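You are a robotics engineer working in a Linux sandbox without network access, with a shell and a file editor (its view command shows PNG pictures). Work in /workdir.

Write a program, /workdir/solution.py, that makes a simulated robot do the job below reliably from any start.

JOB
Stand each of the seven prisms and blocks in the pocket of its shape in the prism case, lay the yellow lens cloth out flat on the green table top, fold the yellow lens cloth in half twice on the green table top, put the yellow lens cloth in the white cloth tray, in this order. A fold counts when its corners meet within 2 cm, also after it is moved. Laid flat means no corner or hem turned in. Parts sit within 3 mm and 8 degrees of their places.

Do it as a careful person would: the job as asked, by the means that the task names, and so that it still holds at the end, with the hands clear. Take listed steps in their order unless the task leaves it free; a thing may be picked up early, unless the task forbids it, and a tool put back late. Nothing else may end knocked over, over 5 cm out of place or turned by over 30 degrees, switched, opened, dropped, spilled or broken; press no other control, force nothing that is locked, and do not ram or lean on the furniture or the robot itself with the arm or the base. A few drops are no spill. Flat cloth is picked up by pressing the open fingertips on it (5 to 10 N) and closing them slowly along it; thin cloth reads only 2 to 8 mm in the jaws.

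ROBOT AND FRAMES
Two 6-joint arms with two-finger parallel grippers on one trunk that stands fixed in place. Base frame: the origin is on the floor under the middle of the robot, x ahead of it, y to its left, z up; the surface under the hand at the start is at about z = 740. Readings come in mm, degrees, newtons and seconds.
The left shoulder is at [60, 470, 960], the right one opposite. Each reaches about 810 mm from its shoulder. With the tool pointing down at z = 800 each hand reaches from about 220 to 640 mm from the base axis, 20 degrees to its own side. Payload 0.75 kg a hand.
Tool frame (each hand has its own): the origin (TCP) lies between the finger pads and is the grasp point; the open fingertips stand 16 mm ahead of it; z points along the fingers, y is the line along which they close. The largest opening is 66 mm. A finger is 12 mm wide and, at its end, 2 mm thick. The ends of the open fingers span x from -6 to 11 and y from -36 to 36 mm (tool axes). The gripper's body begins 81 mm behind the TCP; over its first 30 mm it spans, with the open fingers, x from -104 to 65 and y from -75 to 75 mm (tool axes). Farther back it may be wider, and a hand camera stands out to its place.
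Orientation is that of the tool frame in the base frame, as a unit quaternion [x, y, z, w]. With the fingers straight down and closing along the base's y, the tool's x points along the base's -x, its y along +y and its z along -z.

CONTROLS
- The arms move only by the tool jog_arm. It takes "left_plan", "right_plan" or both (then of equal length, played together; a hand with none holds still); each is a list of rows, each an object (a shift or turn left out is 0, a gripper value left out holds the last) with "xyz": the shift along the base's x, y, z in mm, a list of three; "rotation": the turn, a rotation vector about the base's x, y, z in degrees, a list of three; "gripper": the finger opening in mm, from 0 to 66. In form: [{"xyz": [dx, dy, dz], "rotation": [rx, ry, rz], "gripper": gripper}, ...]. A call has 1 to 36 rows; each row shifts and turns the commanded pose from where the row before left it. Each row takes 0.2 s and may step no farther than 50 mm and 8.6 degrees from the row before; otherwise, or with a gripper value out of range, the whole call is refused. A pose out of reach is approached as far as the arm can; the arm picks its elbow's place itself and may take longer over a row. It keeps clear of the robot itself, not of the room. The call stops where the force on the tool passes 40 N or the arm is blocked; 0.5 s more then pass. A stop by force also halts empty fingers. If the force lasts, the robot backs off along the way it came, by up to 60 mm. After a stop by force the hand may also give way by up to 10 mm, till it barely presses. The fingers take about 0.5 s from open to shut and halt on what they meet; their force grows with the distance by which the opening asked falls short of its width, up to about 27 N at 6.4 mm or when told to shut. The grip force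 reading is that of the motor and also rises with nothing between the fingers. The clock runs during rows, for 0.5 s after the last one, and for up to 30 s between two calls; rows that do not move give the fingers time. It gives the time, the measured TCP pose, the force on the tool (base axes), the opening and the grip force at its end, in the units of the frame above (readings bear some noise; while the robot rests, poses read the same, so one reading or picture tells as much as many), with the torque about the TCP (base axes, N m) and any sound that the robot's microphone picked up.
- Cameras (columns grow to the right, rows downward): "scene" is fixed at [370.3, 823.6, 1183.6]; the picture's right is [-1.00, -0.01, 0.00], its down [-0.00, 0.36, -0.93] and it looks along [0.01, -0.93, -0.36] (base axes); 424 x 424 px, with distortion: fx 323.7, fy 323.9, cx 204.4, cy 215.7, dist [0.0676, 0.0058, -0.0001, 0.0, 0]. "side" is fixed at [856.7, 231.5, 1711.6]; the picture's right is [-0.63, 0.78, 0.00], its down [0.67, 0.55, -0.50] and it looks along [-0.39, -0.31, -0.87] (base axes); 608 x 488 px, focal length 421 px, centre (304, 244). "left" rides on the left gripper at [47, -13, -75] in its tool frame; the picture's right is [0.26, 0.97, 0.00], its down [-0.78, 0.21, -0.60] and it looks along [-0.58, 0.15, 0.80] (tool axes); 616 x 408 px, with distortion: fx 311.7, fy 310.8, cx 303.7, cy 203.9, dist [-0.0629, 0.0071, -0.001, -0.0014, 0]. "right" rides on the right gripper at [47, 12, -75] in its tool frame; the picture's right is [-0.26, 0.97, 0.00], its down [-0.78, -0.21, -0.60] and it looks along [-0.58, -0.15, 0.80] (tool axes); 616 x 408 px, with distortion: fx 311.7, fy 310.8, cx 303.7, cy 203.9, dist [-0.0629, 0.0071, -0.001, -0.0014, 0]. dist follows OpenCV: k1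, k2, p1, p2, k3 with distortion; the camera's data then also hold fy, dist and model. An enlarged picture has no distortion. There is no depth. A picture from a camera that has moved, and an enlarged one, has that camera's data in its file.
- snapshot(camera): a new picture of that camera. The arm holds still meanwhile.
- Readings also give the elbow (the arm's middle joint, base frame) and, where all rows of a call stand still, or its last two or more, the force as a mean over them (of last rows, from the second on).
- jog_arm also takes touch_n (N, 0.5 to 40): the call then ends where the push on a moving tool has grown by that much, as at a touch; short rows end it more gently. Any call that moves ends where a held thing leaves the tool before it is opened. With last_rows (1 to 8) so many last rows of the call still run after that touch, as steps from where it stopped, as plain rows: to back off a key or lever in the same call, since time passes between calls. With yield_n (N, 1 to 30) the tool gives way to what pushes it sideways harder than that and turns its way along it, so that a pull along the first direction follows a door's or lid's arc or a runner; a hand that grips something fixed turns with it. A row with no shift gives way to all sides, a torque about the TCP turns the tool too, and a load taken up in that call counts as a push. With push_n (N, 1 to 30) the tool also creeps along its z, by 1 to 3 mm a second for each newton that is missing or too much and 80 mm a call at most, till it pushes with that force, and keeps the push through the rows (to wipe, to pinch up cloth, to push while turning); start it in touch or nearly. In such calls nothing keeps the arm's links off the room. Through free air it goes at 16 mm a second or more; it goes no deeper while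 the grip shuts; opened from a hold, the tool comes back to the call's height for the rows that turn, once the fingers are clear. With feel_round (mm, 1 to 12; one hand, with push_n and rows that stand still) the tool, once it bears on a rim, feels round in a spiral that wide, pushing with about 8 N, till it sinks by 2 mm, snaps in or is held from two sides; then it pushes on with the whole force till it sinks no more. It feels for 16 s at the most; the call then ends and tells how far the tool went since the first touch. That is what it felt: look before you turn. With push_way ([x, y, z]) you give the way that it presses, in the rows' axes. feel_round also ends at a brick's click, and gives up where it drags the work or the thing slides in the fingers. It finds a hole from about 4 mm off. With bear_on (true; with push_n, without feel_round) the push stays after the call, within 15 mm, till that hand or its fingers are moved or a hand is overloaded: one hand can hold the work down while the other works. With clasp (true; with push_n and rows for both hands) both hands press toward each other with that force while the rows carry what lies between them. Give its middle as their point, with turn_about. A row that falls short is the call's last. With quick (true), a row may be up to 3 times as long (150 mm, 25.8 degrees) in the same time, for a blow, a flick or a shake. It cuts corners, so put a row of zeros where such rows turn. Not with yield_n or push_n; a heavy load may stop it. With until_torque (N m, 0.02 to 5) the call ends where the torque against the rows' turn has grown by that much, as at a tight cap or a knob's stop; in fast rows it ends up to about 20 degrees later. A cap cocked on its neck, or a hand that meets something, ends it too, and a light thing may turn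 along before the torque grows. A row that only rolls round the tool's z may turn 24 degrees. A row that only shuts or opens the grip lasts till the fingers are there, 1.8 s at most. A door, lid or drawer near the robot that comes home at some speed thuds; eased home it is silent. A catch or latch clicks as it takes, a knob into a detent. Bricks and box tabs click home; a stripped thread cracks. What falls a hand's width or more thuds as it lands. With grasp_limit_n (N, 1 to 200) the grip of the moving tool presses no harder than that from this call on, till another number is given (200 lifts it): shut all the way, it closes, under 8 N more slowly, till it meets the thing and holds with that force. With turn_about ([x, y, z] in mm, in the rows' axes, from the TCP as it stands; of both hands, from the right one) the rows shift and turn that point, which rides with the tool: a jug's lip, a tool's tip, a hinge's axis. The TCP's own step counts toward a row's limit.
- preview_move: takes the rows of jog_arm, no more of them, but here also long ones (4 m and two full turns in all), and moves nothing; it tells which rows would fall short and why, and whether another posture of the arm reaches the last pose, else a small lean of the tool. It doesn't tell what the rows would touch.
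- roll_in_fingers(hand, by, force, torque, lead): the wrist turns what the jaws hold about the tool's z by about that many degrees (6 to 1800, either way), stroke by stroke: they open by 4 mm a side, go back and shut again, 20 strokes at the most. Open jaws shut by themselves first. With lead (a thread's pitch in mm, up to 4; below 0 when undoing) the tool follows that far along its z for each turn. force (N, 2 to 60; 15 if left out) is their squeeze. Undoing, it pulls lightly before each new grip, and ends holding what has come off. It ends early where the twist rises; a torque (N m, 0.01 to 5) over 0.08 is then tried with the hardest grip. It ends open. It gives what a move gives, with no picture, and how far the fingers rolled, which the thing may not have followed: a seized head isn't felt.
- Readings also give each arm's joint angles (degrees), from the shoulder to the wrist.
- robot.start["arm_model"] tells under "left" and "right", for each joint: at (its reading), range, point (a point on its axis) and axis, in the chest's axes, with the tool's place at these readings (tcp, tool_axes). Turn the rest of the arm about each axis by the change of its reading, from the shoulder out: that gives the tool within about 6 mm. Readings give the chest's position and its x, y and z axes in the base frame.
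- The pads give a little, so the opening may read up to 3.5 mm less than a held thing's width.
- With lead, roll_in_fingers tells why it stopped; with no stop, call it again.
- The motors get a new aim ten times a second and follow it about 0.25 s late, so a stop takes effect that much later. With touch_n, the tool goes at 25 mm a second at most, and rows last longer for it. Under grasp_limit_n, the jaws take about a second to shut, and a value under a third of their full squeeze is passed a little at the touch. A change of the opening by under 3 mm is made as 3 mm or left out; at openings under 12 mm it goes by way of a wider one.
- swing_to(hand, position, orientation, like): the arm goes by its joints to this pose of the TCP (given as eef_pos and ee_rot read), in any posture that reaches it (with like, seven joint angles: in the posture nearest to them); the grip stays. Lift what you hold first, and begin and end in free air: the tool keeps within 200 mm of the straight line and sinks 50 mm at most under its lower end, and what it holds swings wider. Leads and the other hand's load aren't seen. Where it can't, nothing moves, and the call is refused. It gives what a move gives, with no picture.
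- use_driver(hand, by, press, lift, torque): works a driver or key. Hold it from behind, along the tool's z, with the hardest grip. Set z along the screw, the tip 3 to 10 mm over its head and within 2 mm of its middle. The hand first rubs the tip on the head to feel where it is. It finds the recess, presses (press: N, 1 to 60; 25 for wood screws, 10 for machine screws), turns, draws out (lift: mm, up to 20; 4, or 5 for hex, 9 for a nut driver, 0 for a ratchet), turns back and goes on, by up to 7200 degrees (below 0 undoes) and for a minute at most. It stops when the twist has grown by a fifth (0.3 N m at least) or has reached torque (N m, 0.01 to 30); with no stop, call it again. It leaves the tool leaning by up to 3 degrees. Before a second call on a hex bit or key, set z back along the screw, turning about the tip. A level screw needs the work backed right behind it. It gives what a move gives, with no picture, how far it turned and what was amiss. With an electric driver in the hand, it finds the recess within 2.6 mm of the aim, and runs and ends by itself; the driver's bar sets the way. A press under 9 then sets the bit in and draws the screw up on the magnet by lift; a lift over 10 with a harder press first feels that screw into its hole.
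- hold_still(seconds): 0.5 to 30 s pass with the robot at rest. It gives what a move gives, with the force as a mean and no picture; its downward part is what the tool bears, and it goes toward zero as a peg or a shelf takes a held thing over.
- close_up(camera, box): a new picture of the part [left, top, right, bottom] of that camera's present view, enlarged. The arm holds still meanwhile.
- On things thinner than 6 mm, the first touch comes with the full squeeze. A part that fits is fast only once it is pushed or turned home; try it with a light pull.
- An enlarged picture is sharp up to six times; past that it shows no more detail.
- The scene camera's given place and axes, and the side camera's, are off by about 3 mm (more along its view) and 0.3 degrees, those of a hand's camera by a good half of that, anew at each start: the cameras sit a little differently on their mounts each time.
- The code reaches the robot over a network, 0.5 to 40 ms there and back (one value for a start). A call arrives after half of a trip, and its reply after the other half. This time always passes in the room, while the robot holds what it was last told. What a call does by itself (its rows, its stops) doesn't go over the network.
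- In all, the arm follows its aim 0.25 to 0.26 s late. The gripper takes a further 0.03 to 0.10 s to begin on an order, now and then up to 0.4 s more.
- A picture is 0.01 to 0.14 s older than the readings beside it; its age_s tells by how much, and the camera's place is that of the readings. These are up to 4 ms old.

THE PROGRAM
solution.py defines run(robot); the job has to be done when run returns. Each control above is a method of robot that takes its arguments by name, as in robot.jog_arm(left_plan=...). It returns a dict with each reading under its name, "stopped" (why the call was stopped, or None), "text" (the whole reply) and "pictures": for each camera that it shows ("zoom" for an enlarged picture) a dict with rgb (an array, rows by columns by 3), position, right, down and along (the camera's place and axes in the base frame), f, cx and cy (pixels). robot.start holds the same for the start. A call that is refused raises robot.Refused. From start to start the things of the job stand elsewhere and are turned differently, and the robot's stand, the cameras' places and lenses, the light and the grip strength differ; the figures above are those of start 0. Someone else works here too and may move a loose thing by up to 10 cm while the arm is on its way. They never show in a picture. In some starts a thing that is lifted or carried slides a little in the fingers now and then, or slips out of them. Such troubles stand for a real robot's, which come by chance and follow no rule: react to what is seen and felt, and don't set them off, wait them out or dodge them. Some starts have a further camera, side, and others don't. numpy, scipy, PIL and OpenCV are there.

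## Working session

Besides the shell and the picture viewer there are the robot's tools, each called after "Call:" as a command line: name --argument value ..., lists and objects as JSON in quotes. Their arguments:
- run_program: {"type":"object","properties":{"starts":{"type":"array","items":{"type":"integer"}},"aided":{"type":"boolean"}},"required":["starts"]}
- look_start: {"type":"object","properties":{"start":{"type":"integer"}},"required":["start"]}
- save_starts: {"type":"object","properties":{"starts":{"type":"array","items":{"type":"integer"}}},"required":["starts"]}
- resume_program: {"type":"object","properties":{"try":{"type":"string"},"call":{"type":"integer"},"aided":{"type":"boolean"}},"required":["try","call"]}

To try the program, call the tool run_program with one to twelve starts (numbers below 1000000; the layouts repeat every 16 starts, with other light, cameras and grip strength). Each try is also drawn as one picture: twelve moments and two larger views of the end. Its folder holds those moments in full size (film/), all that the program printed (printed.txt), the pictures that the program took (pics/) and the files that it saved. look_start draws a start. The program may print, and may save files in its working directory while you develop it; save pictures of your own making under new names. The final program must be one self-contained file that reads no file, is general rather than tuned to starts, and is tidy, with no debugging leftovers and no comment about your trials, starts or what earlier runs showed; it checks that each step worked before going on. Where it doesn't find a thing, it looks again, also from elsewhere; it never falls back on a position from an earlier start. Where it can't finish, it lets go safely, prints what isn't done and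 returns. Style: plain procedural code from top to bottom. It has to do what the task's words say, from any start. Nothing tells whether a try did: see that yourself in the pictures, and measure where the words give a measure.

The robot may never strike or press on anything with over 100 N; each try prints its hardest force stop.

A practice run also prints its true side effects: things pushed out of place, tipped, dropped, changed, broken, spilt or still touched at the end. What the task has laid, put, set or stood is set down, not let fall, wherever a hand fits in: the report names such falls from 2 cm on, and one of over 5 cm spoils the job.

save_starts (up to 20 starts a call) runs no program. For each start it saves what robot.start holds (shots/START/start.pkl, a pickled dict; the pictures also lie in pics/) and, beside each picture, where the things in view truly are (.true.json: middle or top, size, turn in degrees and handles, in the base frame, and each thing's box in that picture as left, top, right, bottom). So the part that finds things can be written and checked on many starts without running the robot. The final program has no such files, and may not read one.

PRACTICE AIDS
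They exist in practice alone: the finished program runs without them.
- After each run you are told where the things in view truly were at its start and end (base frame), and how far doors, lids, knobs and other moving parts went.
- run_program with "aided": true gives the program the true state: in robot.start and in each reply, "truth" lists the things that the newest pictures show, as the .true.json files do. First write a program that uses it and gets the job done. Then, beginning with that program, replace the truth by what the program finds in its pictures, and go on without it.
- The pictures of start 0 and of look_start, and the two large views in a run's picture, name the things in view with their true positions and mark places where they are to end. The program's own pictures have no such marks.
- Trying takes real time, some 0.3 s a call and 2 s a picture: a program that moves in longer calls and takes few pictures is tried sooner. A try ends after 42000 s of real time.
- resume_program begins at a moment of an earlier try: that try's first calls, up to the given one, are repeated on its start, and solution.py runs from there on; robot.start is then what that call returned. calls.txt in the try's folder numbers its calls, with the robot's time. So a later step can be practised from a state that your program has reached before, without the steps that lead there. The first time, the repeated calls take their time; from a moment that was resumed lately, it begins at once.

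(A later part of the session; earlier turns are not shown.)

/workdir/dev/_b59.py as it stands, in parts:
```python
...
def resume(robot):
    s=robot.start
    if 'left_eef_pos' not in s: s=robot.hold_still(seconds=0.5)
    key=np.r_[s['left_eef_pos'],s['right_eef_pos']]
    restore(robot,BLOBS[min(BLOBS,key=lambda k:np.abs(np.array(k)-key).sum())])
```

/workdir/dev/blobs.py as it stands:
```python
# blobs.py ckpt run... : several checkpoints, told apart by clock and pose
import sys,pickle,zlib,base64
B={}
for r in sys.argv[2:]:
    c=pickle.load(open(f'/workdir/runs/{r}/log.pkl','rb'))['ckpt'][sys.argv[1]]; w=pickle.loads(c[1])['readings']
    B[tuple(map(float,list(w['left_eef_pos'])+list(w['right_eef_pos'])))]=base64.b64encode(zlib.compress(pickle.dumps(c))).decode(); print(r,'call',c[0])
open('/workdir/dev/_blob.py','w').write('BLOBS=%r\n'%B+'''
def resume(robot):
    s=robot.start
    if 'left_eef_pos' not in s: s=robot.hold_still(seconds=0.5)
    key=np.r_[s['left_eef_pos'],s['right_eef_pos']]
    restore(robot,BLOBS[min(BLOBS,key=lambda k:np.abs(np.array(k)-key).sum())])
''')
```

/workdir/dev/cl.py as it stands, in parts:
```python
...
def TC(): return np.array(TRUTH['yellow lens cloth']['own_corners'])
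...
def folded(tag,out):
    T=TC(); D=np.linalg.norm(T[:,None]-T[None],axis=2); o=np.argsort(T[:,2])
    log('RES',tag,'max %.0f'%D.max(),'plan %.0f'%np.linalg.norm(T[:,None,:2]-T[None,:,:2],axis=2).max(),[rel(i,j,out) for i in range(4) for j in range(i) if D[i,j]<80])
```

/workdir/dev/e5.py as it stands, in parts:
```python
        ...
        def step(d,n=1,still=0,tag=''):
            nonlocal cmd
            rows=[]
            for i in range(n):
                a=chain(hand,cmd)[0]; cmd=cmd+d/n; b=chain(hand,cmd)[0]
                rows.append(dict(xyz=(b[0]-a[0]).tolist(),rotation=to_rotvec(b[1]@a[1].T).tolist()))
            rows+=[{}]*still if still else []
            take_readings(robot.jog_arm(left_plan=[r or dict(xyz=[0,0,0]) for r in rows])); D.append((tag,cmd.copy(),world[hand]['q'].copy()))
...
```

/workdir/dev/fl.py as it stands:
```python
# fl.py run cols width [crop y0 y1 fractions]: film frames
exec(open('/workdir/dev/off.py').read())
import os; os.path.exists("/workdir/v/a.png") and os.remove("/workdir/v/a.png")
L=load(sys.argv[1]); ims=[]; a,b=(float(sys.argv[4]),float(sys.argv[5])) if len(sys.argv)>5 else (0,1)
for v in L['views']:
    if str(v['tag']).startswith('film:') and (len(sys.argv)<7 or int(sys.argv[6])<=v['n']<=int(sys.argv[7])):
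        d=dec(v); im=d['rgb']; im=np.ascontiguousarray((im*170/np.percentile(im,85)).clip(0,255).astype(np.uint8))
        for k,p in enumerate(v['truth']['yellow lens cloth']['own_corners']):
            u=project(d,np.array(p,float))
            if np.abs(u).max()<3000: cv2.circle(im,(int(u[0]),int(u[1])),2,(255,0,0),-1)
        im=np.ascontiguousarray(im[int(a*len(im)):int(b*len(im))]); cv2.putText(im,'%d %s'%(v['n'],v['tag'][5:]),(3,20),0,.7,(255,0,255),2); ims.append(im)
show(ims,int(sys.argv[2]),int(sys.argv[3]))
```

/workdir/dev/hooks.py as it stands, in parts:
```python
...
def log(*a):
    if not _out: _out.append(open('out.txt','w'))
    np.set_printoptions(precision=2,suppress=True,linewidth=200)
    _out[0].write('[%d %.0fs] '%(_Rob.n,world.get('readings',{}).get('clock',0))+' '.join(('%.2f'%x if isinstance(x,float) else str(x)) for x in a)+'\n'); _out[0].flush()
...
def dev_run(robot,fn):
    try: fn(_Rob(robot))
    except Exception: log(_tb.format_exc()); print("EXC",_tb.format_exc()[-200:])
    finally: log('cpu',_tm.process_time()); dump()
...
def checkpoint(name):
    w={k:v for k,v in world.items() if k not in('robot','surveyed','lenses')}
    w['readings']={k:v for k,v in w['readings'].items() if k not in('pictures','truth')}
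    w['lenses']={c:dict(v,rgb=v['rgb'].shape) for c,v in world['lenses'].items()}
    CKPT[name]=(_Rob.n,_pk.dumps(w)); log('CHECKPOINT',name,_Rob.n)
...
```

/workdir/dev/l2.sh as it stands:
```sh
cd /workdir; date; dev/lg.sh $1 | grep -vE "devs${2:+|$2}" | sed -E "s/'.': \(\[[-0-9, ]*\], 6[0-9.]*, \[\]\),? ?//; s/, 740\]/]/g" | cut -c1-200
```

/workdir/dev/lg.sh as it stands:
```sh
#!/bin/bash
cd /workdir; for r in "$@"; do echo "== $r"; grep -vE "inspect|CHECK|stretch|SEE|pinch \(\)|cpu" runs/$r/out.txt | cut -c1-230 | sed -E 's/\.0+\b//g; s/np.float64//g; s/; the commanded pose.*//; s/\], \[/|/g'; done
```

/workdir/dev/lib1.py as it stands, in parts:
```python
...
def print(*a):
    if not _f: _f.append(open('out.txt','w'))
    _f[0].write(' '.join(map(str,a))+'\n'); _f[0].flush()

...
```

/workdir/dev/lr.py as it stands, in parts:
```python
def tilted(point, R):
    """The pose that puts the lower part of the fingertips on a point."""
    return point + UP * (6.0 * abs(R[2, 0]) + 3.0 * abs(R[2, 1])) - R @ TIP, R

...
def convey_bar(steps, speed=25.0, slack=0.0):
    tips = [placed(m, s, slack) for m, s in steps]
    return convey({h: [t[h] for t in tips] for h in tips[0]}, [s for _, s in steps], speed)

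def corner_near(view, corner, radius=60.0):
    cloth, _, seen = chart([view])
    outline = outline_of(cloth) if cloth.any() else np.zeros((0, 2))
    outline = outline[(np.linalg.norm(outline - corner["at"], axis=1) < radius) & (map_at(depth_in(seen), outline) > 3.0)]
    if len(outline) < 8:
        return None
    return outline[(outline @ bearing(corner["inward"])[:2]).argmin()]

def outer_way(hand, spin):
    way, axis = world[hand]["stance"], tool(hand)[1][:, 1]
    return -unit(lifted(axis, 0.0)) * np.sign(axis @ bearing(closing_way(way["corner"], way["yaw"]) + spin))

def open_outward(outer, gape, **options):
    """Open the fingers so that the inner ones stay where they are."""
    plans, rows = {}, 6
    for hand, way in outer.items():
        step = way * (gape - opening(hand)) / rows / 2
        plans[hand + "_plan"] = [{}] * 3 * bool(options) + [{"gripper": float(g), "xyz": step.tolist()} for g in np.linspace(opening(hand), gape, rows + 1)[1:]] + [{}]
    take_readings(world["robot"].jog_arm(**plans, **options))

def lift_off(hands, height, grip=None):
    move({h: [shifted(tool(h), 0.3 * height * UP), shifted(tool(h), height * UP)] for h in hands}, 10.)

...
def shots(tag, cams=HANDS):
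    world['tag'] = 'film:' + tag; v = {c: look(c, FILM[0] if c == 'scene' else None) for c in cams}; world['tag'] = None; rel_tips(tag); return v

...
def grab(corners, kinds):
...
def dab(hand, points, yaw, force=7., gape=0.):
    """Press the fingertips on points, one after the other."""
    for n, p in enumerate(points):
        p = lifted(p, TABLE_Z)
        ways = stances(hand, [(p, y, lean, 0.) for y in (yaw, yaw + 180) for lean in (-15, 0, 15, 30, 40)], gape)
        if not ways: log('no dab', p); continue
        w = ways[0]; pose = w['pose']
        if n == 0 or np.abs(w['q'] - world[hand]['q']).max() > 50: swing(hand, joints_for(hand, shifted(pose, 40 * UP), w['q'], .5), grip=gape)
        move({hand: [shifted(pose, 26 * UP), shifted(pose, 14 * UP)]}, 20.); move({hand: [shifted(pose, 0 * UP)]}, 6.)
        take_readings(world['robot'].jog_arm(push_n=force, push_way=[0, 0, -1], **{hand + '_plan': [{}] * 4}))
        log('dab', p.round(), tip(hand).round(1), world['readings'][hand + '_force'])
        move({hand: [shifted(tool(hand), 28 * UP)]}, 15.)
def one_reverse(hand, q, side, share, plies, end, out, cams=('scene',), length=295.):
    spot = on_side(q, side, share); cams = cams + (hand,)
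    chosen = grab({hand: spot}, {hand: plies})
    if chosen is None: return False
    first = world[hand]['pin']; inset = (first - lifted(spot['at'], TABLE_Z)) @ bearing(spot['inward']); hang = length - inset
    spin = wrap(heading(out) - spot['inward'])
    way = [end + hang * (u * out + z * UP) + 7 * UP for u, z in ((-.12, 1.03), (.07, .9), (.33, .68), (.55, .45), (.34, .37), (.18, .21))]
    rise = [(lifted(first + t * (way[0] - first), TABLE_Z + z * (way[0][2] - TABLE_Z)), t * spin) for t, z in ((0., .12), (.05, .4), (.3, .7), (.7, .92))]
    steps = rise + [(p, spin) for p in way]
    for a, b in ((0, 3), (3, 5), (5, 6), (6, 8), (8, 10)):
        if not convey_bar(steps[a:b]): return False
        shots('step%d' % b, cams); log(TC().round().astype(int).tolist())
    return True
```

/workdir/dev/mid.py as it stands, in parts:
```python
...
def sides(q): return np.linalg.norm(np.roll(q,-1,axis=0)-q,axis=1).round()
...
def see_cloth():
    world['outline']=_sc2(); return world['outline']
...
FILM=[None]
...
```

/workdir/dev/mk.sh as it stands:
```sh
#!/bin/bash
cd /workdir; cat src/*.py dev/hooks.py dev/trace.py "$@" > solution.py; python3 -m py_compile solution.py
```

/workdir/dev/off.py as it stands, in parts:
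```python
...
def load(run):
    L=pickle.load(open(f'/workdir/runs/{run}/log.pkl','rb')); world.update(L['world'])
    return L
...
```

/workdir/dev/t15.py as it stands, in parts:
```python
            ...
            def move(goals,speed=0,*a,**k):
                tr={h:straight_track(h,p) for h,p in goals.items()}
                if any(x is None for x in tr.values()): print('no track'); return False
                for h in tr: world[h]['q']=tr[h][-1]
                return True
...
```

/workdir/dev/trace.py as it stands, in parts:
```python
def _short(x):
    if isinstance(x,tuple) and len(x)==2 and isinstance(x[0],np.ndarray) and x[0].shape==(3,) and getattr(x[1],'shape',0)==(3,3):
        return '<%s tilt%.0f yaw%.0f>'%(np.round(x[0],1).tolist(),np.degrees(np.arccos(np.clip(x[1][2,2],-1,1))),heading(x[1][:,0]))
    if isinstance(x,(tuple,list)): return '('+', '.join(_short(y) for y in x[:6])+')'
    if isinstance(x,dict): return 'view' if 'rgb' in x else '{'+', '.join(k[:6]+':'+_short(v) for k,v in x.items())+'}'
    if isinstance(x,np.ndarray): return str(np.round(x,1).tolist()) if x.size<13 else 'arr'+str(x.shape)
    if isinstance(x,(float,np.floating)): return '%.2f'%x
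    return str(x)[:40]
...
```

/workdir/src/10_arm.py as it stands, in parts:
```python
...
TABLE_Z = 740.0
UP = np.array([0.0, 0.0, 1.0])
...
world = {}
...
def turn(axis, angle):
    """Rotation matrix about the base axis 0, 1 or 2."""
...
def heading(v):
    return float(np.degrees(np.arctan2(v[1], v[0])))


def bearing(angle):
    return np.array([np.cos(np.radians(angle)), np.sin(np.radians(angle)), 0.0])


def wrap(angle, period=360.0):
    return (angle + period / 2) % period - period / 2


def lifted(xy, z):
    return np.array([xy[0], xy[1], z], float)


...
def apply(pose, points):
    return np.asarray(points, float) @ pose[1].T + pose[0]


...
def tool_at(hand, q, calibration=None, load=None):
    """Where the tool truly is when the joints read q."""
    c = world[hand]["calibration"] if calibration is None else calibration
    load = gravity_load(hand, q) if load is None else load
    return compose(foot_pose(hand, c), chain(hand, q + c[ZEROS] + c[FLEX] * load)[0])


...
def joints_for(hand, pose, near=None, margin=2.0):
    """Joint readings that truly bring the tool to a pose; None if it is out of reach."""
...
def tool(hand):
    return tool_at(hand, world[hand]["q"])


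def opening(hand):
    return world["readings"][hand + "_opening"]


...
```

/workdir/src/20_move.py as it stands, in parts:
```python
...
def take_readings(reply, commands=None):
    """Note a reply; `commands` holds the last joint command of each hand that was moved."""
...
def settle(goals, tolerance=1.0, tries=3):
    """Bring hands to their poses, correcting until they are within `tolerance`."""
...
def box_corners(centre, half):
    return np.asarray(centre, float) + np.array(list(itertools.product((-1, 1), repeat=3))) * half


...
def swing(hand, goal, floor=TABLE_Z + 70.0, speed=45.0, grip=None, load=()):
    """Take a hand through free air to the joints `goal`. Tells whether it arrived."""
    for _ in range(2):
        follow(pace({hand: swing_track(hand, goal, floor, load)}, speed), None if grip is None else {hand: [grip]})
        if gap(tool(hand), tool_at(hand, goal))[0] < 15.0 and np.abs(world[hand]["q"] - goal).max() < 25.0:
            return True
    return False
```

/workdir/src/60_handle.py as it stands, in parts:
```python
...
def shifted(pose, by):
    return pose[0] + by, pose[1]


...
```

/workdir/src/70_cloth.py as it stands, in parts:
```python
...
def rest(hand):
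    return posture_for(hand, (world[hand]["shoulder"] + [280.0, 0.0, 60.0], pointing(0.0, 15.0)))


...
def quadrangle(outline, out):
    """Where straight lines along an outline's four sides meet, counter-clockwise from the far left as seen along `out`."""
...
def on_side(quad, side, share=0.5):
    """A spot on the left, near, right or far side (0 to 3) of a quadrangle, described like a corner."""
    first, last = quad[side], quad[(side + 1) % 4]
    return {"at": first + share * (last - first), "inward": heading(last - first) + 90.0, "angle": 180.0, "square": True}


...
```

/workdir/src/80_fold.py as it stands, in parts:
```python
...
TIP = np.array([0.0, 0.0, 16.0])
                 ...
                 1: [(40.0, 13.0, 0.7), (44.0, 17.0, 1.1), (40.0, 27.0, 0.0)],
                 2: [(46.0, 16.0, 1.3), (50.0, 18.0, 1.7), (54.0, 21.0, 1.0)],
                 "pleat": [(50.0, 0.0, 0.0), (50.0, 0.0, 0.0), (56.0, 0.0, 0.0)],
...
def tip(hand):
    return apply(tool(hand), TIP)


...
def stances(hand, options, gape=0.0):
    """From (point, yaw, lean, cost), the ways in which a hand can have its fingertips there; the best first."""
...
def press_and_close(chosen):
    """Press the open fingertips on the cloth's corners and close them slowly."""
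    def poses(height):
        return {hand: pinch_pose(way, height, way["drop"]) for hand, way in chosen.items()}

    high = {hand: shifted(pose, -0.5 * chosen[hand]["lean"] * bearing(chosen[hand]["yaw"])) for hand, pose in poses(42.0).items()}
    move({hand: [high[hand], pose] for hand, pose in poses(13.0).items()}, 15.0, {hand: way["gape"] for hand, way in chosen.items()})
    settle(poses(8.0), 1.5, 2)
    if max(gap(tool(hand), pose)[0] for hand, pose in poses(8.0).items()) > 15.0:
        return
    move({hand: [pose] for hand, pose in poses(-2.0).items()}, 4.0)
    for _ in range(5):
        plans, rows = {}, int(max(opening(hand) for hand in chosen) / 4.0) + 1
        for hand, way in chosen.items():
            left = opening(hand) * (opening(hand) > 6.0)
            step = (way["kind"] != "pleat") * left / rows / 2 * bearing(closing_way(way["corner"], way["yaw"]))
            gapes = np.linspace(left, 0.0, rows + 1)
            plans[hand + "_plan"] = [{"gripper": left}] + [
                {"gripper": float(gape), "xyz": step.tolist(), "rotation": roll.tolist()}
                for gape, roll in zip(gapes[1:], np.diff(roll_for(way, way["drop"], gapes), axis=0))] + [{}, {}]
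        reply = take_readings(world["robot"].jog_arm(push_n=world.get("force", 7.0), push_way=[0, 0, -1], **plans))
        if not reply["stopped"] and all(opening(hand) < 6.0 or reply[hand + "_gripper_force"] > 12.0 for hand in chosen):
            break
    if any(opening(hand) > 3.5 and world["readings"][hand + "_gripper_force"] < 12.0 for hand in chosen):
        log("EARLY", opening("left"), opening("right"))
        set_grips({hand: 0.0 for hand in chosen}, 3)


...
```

View /workdir/v/a.png

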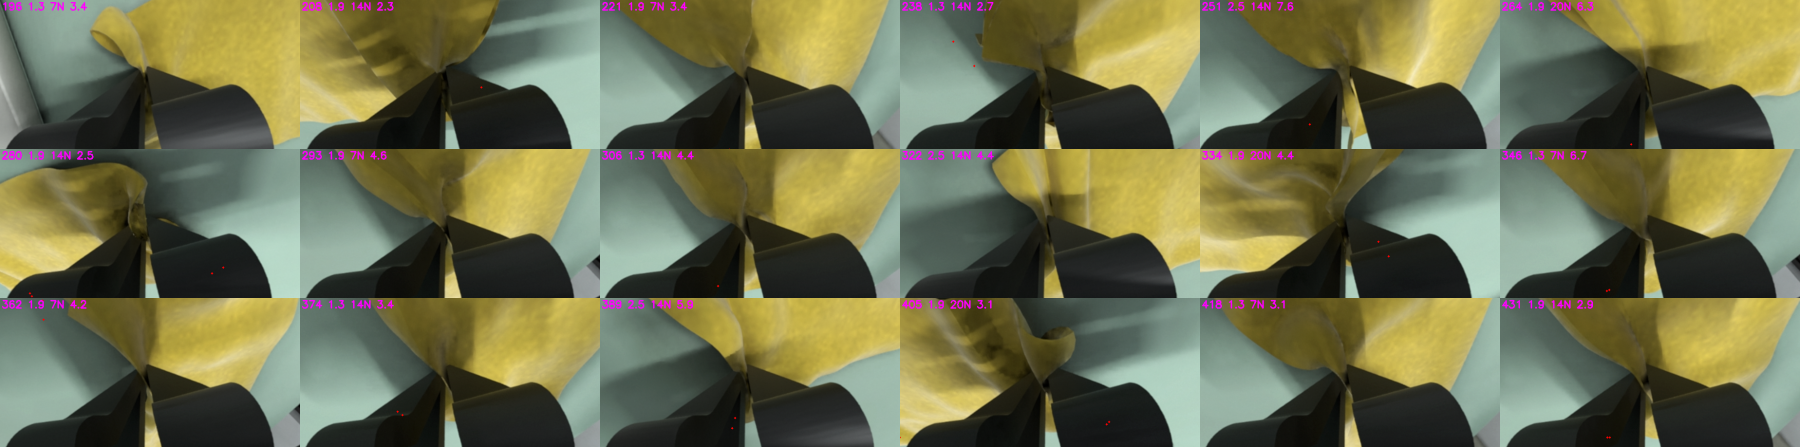

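```bash
cd /workdir; sed -i 's/push_n=world.get("force", 7.0)/push_n=7.0/; s/2: \[(46.0, 16.0, 1.3), (50.0, 18.0, 1.7), (54.0, 21.0, 1.0)\]/2: [(50.0, 14.0, 1.5), (52.0, 15.0, 1.9), (54.0, 19.0, 1.2)]/' src/80_fold.py
python3 - <<'E'
s=open('/workdir/dev/lr.py').read()
s=s[:s.index('def one_reverse')]+'''def true_corners(tag): log('  ',tag,TC().round().astype(int).tolist())
def one_reverse(hand, q, side, plies, end, out, cams=('scene',), length=305., share=.5):
    spot = on_side(q, side, share); cams = cams + (hand,)
    chosen = grab({hand: spot}, {hand: plies})
    if chosen is None: return False
    first = world[hand]['pin']; edge = lifted(spot['at'], TABLE_Z); inset = (first - edge) @ bearing(spot['inward']); H = length - inset
    spin = wrap(heading(out) - spot['inward']); ends = [lifted(q[side], TABLE_Z), lifted(q[(side + 1) % 4], TABLE_Z)]
    way = [end + u * out + (H + z) * UP for u, z in ((-190, 24), (-150, 14), (-40, -10), (30, -36), (90, -72), (165, -135))]
    rise = [(lifted(first + t * (way[0] - first), TABLE_Z + z * (way[0][2] - TABLE_Z)), s * spin) for t, z, s in ((0., .12, 0), (0, .5, 0), (0, .9, 0), (.1, 1., .1), (.6, 1., .6))]
    if not convey_bar(rise + [(p, spin) for p in way[:4]], 30.): return False
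    shots('landed', cams); true_corners('landed')
    if not convey_bar([(p, spin) for p in way[4:]] + [(end + 135 * out + 95 * UP, spin)], 30.): return False
    views = shots('turn', cams); true_corners('turn')
    goals = [end + turn(2, spin) @ (e - edge) for e in ends]; offs = []
    for k in (0, 1):
        f = corner_near(views[hand], dict(at=goals[k][:2], inward=heading(out) + (-45., 45.)[k]), 60.); log('goal', k, _short(goals[k]), _short(f))
        if f is not None and (goals[k] - tip(hand)) @ tool(hand)[1][:, 0] < 0: offs.append(lifted(f, TABLE_Z) - goals[k])
    last = end + turn(2, spin) @ (first - edge) + (offs[0] if offs else 0.) - 3 * out
    if not convey_bar([(last + u * out + z * UP, spin) for u, z in ((50, 58), (18, 26), (0, 11))], 18.): return False
    settle({hand: tilted(last + 8 * UP, tool(hand)[1])}, 1.5, 2); shots('down', cams); true_corners('down')
    open_outward({hand: outer_way(hand, spin)}, 40.); lift_off([hand], 35.); shots('lifted', cams); folded('released', heading(out))
    return True
def crease(hand, q, side, shares):
    spot = on_side(q, side); inward = bearing(spot['inward'])[:2]
    dab(hand, [on_side(q, side, s)['at'] + 4 * inward for s in shares], spot['inward'])
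'''
s=s.replace("        log('dab', p.round(), tip(hand).round(1), world['readings'][hand + '_force'])\n","")
open('/workdir/dev/lr.py','w').write(s)
E
cat > dev/e54.py <<'E'
def main(robot):
    resume(robot); q=quadrangle(see_cloth(),0.); log(q.round().tolist()); true_corners('start')
    FILM[0]=box_corners([470,-90,820],[170,70,90])
    if not one_reverse('right',q,2,2,np.array([460.,-90,740]),bearing(180.)): return
    world['cloth']=np.array([390.,-90,740]); q=quadrangle(see_cloth(),0.); log(q.round().tolist(),sides(q)); checkpoint('fold2')
    FILM[0]=box_corners([390,-90,760],[100,70,20]); shots('folded',('scene',))
    crease('right',q,1,(.08,.36,.64,.92)); q=quadrangle(see_cloth(),0.); log(q.round().tolist(),sides(q)); shots('creased',('scene',)); folded('creased',180.); checkpoint('creased')
def run(robot): dev_run(robot,main)
E
dev/mk.sh dev/_b59.py dev/cl.py dev/mid.py dev/lr.py dev/e54.py
```

```text
(no output)
```

Call:
resume_program --try "059_start37" --call 167 --aided true

```text
start 37: the program ran to its end; ended at 335 s after 52 calls; force stops 0; side effects: optics tray was pushed out of place; picture: runs/063_start37/film.png
truly, at the start (base frame, mm): prism case middle [575.0, 342.0, 749.0], turned 96.0 degrees; triangular prism middle [302.0, 299.0, 761.0], turned -60.0 degrees; half round block middle [307.0, 475.0, 761.0], turned -98.0 degrees; right angle prism middle [348.0, 543.0, 758.0], turned 105.0 degrees; oblong block middle [300.0, 366.0, 761.0], turned -161.0 degrees; round rod lens middle [375.0, 251.0, 753.0], turned -180.0 degrees; splitter cube middle [413.0, 430.0, 758.0], turned -81.0 degrees; trapezoid prism middle [366.0, 344.0, 761.0], turned -5.0 degrees; yellow lens cloth middle [595.0, -212.0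, 760.0], its own corners [[570.0, -127.0, 741.0], [598.0, -208.0, 740.0], [661.0, -331.0, 741.0], [571.0, -242.0, 765.0]], 19% lying open; green table top top [635.0, 350.0, 740.0], turned -90.0 degrees; white cloth tray inside top [394.0, -195.0, 743.0], turned -98.0 degrees; black pad middle [335.0, 400.0, 743.0], turned -90.0 degrees; white cloth tray middle [394.0, -195.0, 752.0], turned -98.0 degrees
truly, at the end (base frame, mm): prism case middle [575.0, 342.0, 749.0], turned 96.0 degrees; triangular prism middle [302.0, 299.0, 761.0], turned -60.0 degrees; half round block middle [307.0, 475.0, 761.0], turned -98.0 degrees; right angle prism middle [348.0, 543.0, 758.0], turned 105.0 degrees; oblong block middle [300.0, 366.0, 761.0], turned -161.0 degrees; round rod lens middle [375.0, 251.0, 753.0], turned -180.0 degrees; splitter cube middle [413.0, 430.0, 758.0], turned -81.0 degrees; trapezoid prism middle [366.0, 344.0, 761.0], turned -5.0 degrees; yellow lens cloth middle [447.0, -88.0, 748.0], its own corners [[457.0, -30.0, 742.0], [517.0, -9.0, 741.0], [494.0, -113.0, 741.0], [487.0, -15.0, 750.0]], 25% lying open; green table top top [635.0, 350.0, 740.0], turned -90.0 degrees; white cloth tray inside top [376.0, -301.0, 743.0], turned -99.0 degrees; white cloth tray middle [376.0, -301.0, 752.0], turned -99.0 degrees
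```

```bash
cd /workdir; R=$(ls runs | tail -1); dev/l2.sh $R tips | cut -c1-170; python3 dev/fl.py $R 4 400 0 1
```

```text
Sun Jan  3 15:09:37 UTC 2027
== 063_start37
[170 268s] [[468, 149|324, 155|314, -135|457, -139]]
[170 268s]    start [[465, -141, 741|474, 152, 741|478, 146, 745|464, -132, 750]]
[178 283s] PINCH r 2 14 off 0 lean 0 ang 180 k3 d78 z9 used open 3.40
[178 283s] pins {'right': [43, -6, 0]}
[182 292s]    landed [[448, -26, 973|515, -6, 741|475, -108, 741|431, -27, 980]]
[185 294s]    turn [[368, -48, 819|508, -10, 741|474, -112, 741|362, -37, 837]]
[185 294s] goal 0 [460, -161.5] [457.3, -136]
[185 294s] goal 1 [460, -18.5] [495.6, -13]
[190 299s]    down [[448, -30, 751|515, -14, 741|475, -111, 741|485, -19, 745]]
[194 303s] RES released max 107 plan 107 ['1/0: -65 -14 -1', '3/0: -33 -13 +7', '3/1: +32 +1 +8']
[197 306s] [[521, -15|372, -11|367, -152|520, -145]] [149. 141. 153. 131.]
[218 335s] [[514, -10|367, -38|385, -174|532, -143]] [150. 138. 150. 134.]
[219 335s] RES creased max 107 plan 107 ['1/0: -60 -21 -1', '3/0: -30 -15 +8', '3/1: +30 +6 +9']
```

View /workdir/v/a.png

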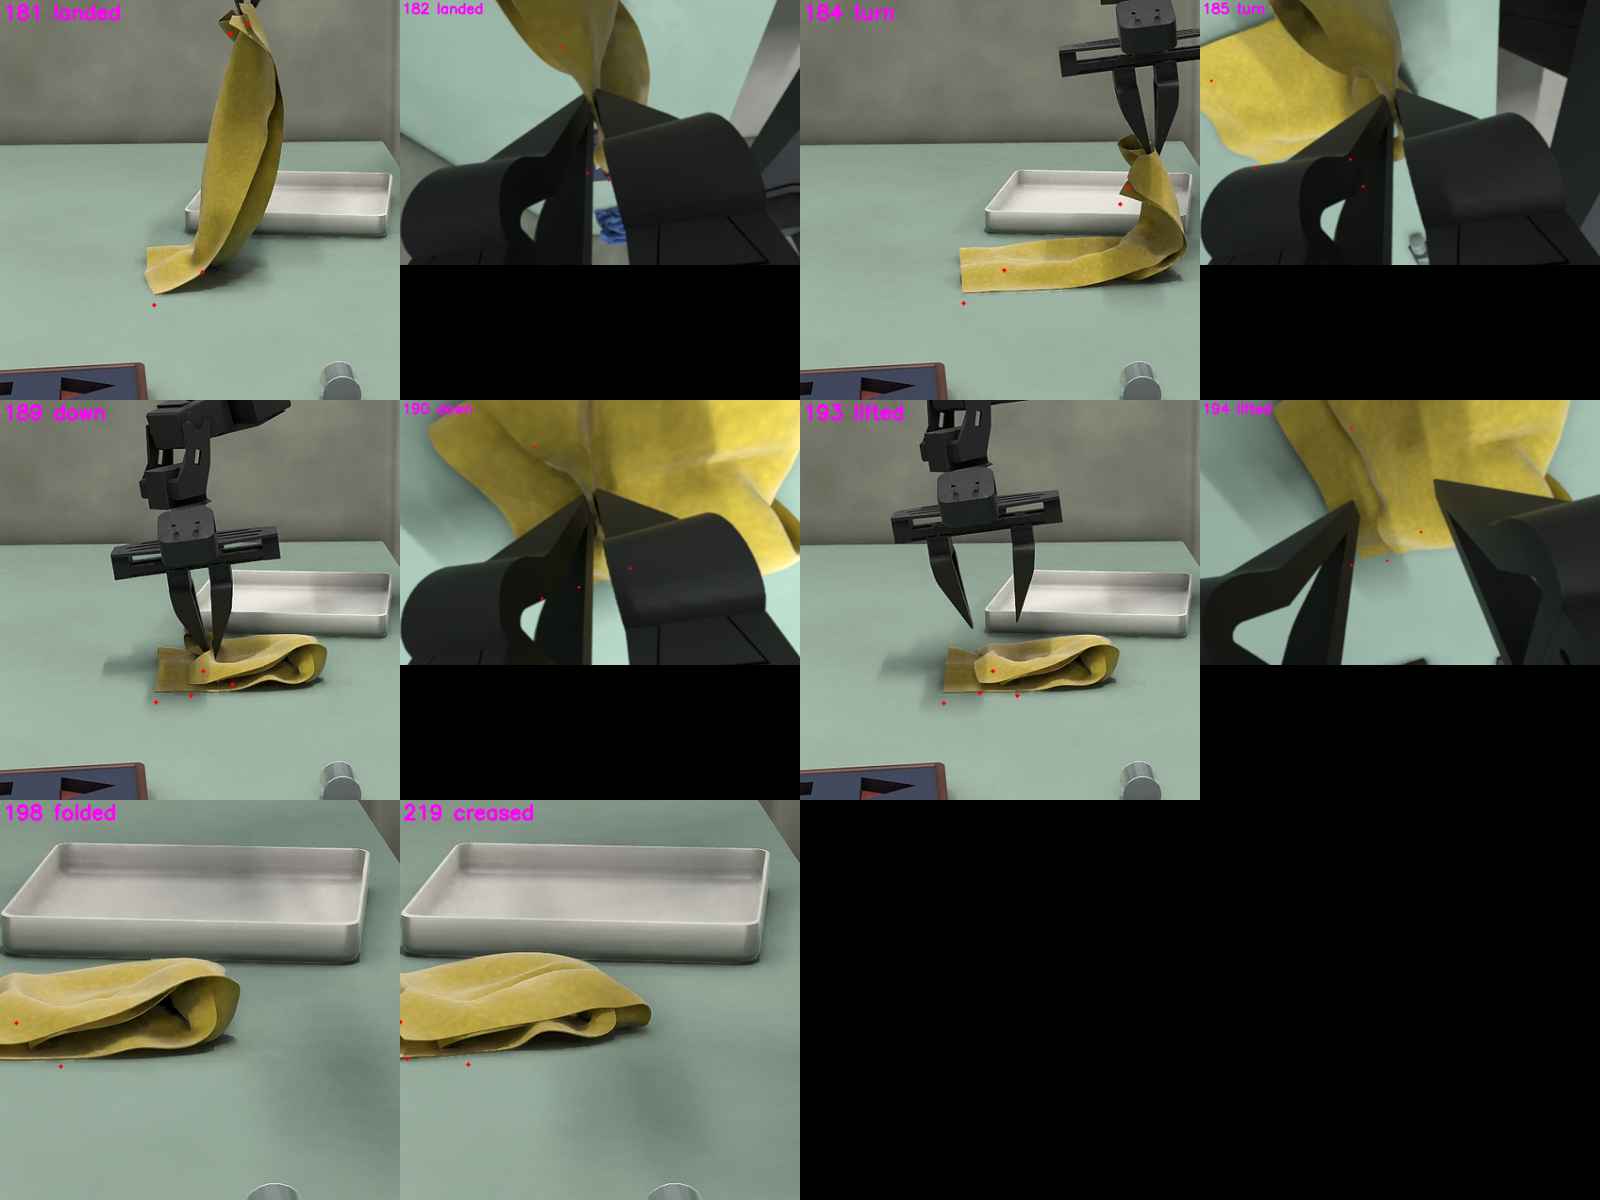

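```bash
cd /workdir; python3 dev/blobs.py fold2 058_start37; cp dev/_blob.py dev/_b58.py
cat >> dev/cf.py <<'E'
def unroll(hand, point, out, cams=('scene',), gape=64., force=4., drop=0.6):
    """Both fingertips press at a point; the front one slides along `out`."""
    point = lifted(point, TABLE_Z + 4.)
    ways = stances(hand, [(point, heading(out) + s, lean, 0.3 * abs(lean)) for s in (-90, 90) for lean in (-15, 0, 15, 30, 40)], 60.)
    if not ways: log('no stance'); return False
    w = ways[0]; pose = w['pose']
    if tip(hand)[2] > TABLE_Z + 70 or np.abs(w['q'] - world[hand]['q']).max() > 50: swing(hand, joints_for(hand, shifted(pose, 55 * UP), w['q'], .5), grip=3.)
    move({hand: [shifted(pose, 40 * UP)]}, 20., {hand: 3.}); move({hand: [shifted(pose, 12 * UP)]}, 10.); settle({hand: shifted(pose, 8 * UP)}, 1.5, 2); move({hand: [shifted(pose, -2 * UP)]}, 4.)
    shots('pressed', (hand,) + cams); true_corners('pressed')
    rows = 12; step = out * (gape - opening(hand)) / rows / 2; roll = -np.degrees(drop / gape) / rows * np.cross(UP, out)
    take_readings(world['robot'].jog_arm(push_n=force, push_way=[0, 0, -1], **{hand + '_plan': [{}] * 2 + [{'gripper': float(g), 'xyz': step.tolist(), 'rotation': roll.tolist()} for g in np.linspace(opening(hand), gape, rows + 1)[1:]] + [{}]}))
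    shots('opened', (hand,) + cams); true_corners('opened')
    return True
E
cat > dev/e55.py <<'E'
def main(robot):
    resume(robot); swing('right',rest('right')); FILM[0]=box_corners([400,80,770],[100,70,30]); out=bearing(90.)
    unroll('left',[420.,36.],out)
    move({'left':[shifted(tool('left'),6*UP),shifted(tool('left'),9*UP+40*out),shifted(tool('left'),35*UP+55*out)]},10.); shots('swept',('left','scene')); folded('swept',90.)
    unroll('left',[420.,85.],out); lift_off(['left'],40.); shots('ironed',('left','scene'))
    q=quadrangle(see_cloth(),0.); log(q.round().tolist(),sides(q)); folded('end',90.); checkpoint('unrolled')
def run(robot): dev_run(robot,main)
E
dev/mk.sh dev/_b58.py dev/cl.py dev/mid.py dev/lr.py dev/cf.py dev/e55.py
```

```text
058_start37 call 160
```

Call:
resume_program --try "058_start37" --call 160 --aided true

```text
start 37: the program ran to its end; ended at 273 s after 30 calls; force stops 0; side effects: optics tray was pushed out of place; picture: runs/064_start37/film.png
truly, at the start (base frame, mm): prism case middle [575.0, 342.0, 749.0], turned 96.0 degrees; triangular prism middle [302.0, 299.0, 761.0], turned -60.0 degrees; half round block middle [307.0, 475.0, 761.0], turned -98.0 degrees; right angle prism middle [348.0, 543.0, 758.0], turned 105.0 degrees; oblong block middle [300.0, 366.0, 761.0], turned -161.0 degrees; round rod lens middle [375.0, 251.0, 753.0], turned -180.0 degrees; splitter cube middle [413.0, 430.0, 758.0], turned -81.0 degrees; trapezoid prism middle [366.0, 344.0, 761.0], turned -5.0 degrees; yellow lens cloth middle [595.0, -212.0, 760.0], its own corners [[570.0, -127.0, 741.0], [598.0, -208.0, 740.0], [661.0, -331.0, 741.0], [571.0, -242.0, 765.0]], 19% lying open; green table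 top top [635.0, 350.0, 740.0], turned -90.0 degrees; white cloth tray inside top [394.0, -195.0, 743.0], turned -98.0 degrees; black pad middle [335.0, 400.0, 743.0], turned -90.0 degrees; white cloth tray middle [394.0, -195.0, 752.0], turned -98.0 degrees
truly, at the end (base frame, mm): prism case middle [575.0, 342.0, 749.0], turned 96.0 degrees; triangular prism middle [302.0, 299.0, 761.0], turned -60.0 degrees; half round block middle [307.0, 475.0, 761.0], turned -98.0 degrees; right angle prism middle [348.0, 543.0, 758.0], turned 105.0 degrees; oblong block middle [300.0, 366.0, 761.0], turned -161.0 degrees; round rod lens middle [375.0, 251.0, 753.0], turned -180.0 degrees; splitter cube middle [413.0, 430.0, 758.0], turned -81.0 degrees; trapezoid prism middle [366.0, 344.0, 761.0], turned -5.0 degrees; yellow lens cloth middle [409.0, 130.0, 743.0], its own corners [[483.0, 187.0, 743.0], [474.0, 206.0, 741.0], [478.0, 203.0, 743.0], [481.0, 184.0, 741.0]], 26% lying open; green table top top [635.0, 350.0, 740.0], turned -90.0 degrees; white cloth tray inside top [376.0, -301.0, 743.0], turned -99.0 degrees; white cloth tray middle [376.0, -301.0, 752.0], turned -99.0 degrees
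```

```bash
cd /workdir; R=$(ls runs | tail -1); dev/l2.sh $R | cut -c1-170; python3 dev/fl.py $R 4 400 0 1
```

```text
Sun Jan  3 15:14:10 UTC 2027
== 064_start37
[169 252s]   tips pressed {'l': ([419, 37, 743], 3.4, [(0, [45, 17, 2]), (3, [48, 27, 23])]), }
[169 252s]    pressed [[464, 54, 745|473, 164, 741|478, 158, 745|467, 64, 766]]
[172 256s]   tips opened {'r': ([345, -471, 1008], 65.5, [])}
[172 256s]    opened [[483, 142, 746|473, 163, 741|478, 159, 743|481, 141, 741]]
[175 259s]   tips swept {'r': ([345, -471, 1008], 65.5, [])}
[175 259s] RES swept max 23 plan 23 ['1/0: +20 +9 -2', '2/0: +16 +5 +0', '2/1: -4 -4 +2', '3/0: -2 +1 -2', '3/1: -22 -8 +0', '3/2: -18 -4 -2']
[181 264s]   tips pressed {'l': ([420, 85, 743], 3.1, []), }
[181 264s]    pressed [[482, 146, 743|473, 166, 741|477, 162, 743|481, 144, 741]]
[184 268s]   tips opened {'r': ([345, -471, 1008], 65.5, [])}
[184 268s]    opened [[484, 183, 743|475, 203, 741|479, 200, 743|482, 181, 741]]
[187 270s]   tips ironed {'r': ([345, -471, 1008], 65.5, [])}
[190 273s] [[475, 206|326, 204|324, 61|471, 56]] [148. 143. 147. 150.]
[190 273s] RES end max 23 plan 23 ['1/0: +19 +9 -2', '2/0: +16 +5 +0', '2/1: -3 -4 +2', '3/0: -3 +2 -2', '3/1: -22 -7 +0', '3/2: -19 -3 -2']
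```

View /workdir/v/a.png

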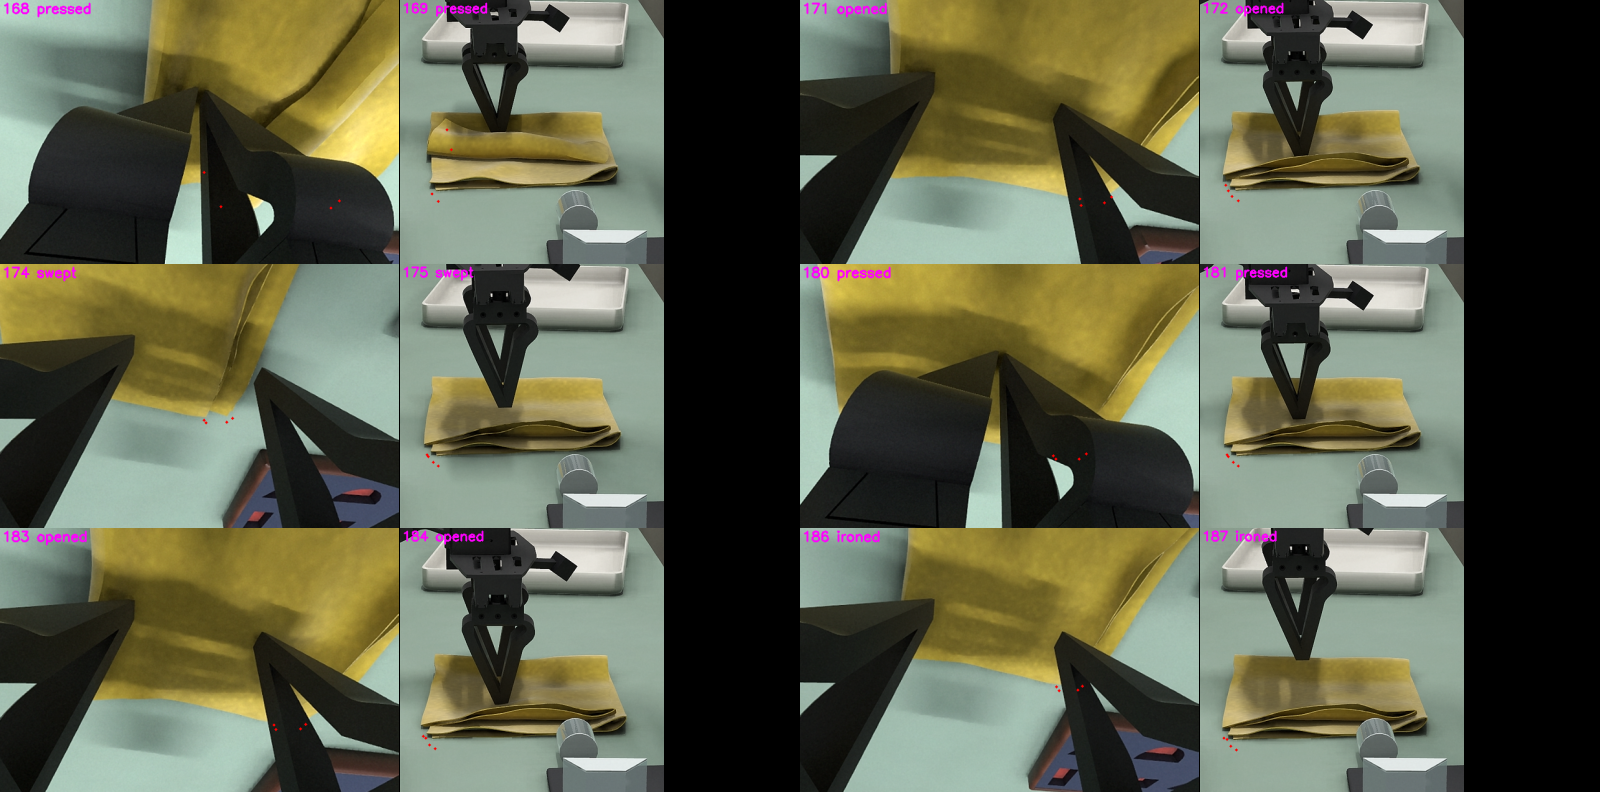

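```bash
cd /workdir; cat > dev/_t.py <<'E'
exec(open('/workdir/dev/off.py').read())
L=load('062_start37'); M=L['moves']; import re
T=[l for l in open('/workdir/runs/062_start37/out.txt') if 'TRIAL' in l]; n=0
for a,b in zip(M,M[1:]):
    if a[0]==b[0]=='right':
        p0=tool_at('right',a[3]); p1=tool_at('right',b[1][0]); t0=apply(p0,TIP); t1=apply(p1,TIP)
        if t0[2]<748 and np.linalg.norm(t1-t0)>3 and t1[2]<746 and n<len(T):
            m=re.search(r'side (\d) (\S+) lean (\S+) drop (\S+) F (\d+) -> (\S+)',T[n]); n+=1; side=int(m[1]); inward=bearing({0:-90,2:90,3:180}[side]); drop=float(m[4])
            tilt=lambda p: np.degrees(np.arcsin(p[1][2,1]*np.sign(p[1][:,1]@inward)))
            print(m[0],'| touch %.1f (%.1f) end %.1f (%.1f) travel'%(tilt(p0),np.degrees(drop/50),tilt(p1),np.degrees(drop/14)),((t1-t0)@inward).round(),'q',b[1][0].round(),'z',t0[2].round(1),t1[2].round(1))
E
python3 dev/_t.py
```

```text
side 2 0.35 lean -15 drop 1.3 F 7 -> 3.4 | touch 1.6 (1.5) end 5.6 (5.3) travel 22.0 q [ 28.  34. 105.  15.  50.  16.] z 739.2 739.1
side 0 0.35 lean 15 drop 1.9 F 14 -> 2.3 | touch -5.2 (2.2) end -6.4 (7.8) travel 8.0 q [ 27.  33. 106.  15.  49.  14.] z 741.8 740.4
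side 3 0.50 lean 15 drop 1.9 F 7 -> 3.4 | touch -1.9 (2.2) end -5.1 (7.8) travel -8.0 q [ 57.  55.  62. -20.  56.  63.] z 741.3 741.3
side 3 0.20 lean 15 drop 1.3 F 14 -> 2.7 | touch -6.2 (1.5) end -6.0 (5.3) travel -7.0 q [ 57.  58.  55. -19.  61.  63.] z 741.6 744.0
side 3 0.80 lean 15 drop 2.5 F 14 -> 7.6 | touch 2.3 (2.9) end 6.7 (10.2) travel 16.0 q [ 34.  43.  87.  23.  46. -70.] z 740.5 740.4
side 2 0.65 lean 0 drop 1.9 F 20 -> 6.3 | touch -8.0 (2.2) end -7.7 (7.8) travel 5.0 q [ 34.  44.  82.  21.  50. -69.] z 740.9 743.3
side 0 0.65 lean 15 drop 1.9 F 14 -> 2.5 | touch 1.6 (2.2) end 3.2 (7.8) travel -3.0 q [ 27.  41.  89.  23.  44. -82.] z 740.1 740.7
side 3 0.35 lean 15 drop 1.9 F 7 -> 4.6 | touch 0.5 (2.2) end 0.4 (7.8) travel -20.0 q [ 27.  42.  88.  24.  42. -85.] z 741.3 740.7
side 3 0.65 lean 15 drop 1.3 F 14 -> 4.4 | touch 2.8 (1.5) end 7.1 (5.3) travel 6.0 q [ 41.  58.  55.  20.  60. -61.] z 740.8 740.5
side 2 0.35 lean 0 drop 2.5 F 14 -> 4.4 | touch -9.7 (2.9) end -11.3 (10.2) travel 1.0 q [ 42.  58.  55.  21.  64. -61.] z 740.4 742.6
side 0 0.35 lean 15 drop 1.9 F 20 -> 4.4 | touch -2.2 (2.2) end -8.2 (7.8) travel -21.0 q [29. 37. 97. 11. 39. 11.] z 739.4 737.5
side 3 0.50 lean 15 drop 1.3 F 7 -> 6.7 | touch 8.5 (1.5) end 9.9 (5.3) travel -1.0 q [30. 37. 97. 13. 39. 10.] z 738.0 740.8
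side 3 0.20 lean 15 drop 1.9 F 7 -> 4.2 | touch -2.0 (2.2) end -5.5 (7.8) travel -4.0 q [ 63.  53.  65. -20.  56.  66.] z 741.9 741.8
side 3 0.80 lean 15 drop 1.3 F 14 -> 3.4 | touch -7.0 (1.5) end -7.9 (5.3) travel -4.0 q [ 63.  56.  60. -19.  61.  65.] z 741.8 744.1
side 2 0.60 lean 0 drop 2.5 F 14 -> 5.9 | touch -2.1 (2.9) end -5.8 (10.2) travel -1.0 q [ 34.  47.  77.  20.  53. -78.] z 740.3 740.5
side 0 0.60 lean 15 drop 1.9 F 20 -> 3.1 | touch 7.8 (2.2) end 7.6 (7.8) travel -8.0 q [ 34.  50.  71.  20.  58. -77.] z 740.8 742.4
side 3 0.35 lean 15 drop 1.3 F 7 -> 3.1 | touch 1.5 (1.5) end 2.2 (5.3) travel 9.0 q [ 42.  52.  66.  20.  52. -70.] z 742.1 741.1
side 3 0.65 lean 15 drop 1.9 F 14 -> 2.9 | touch 3.7 (2.2) end 4.6 (7.8) travel -11.0 q [ 41.  55.  60.  19.  58. -68.] z 741.1 741.5
```

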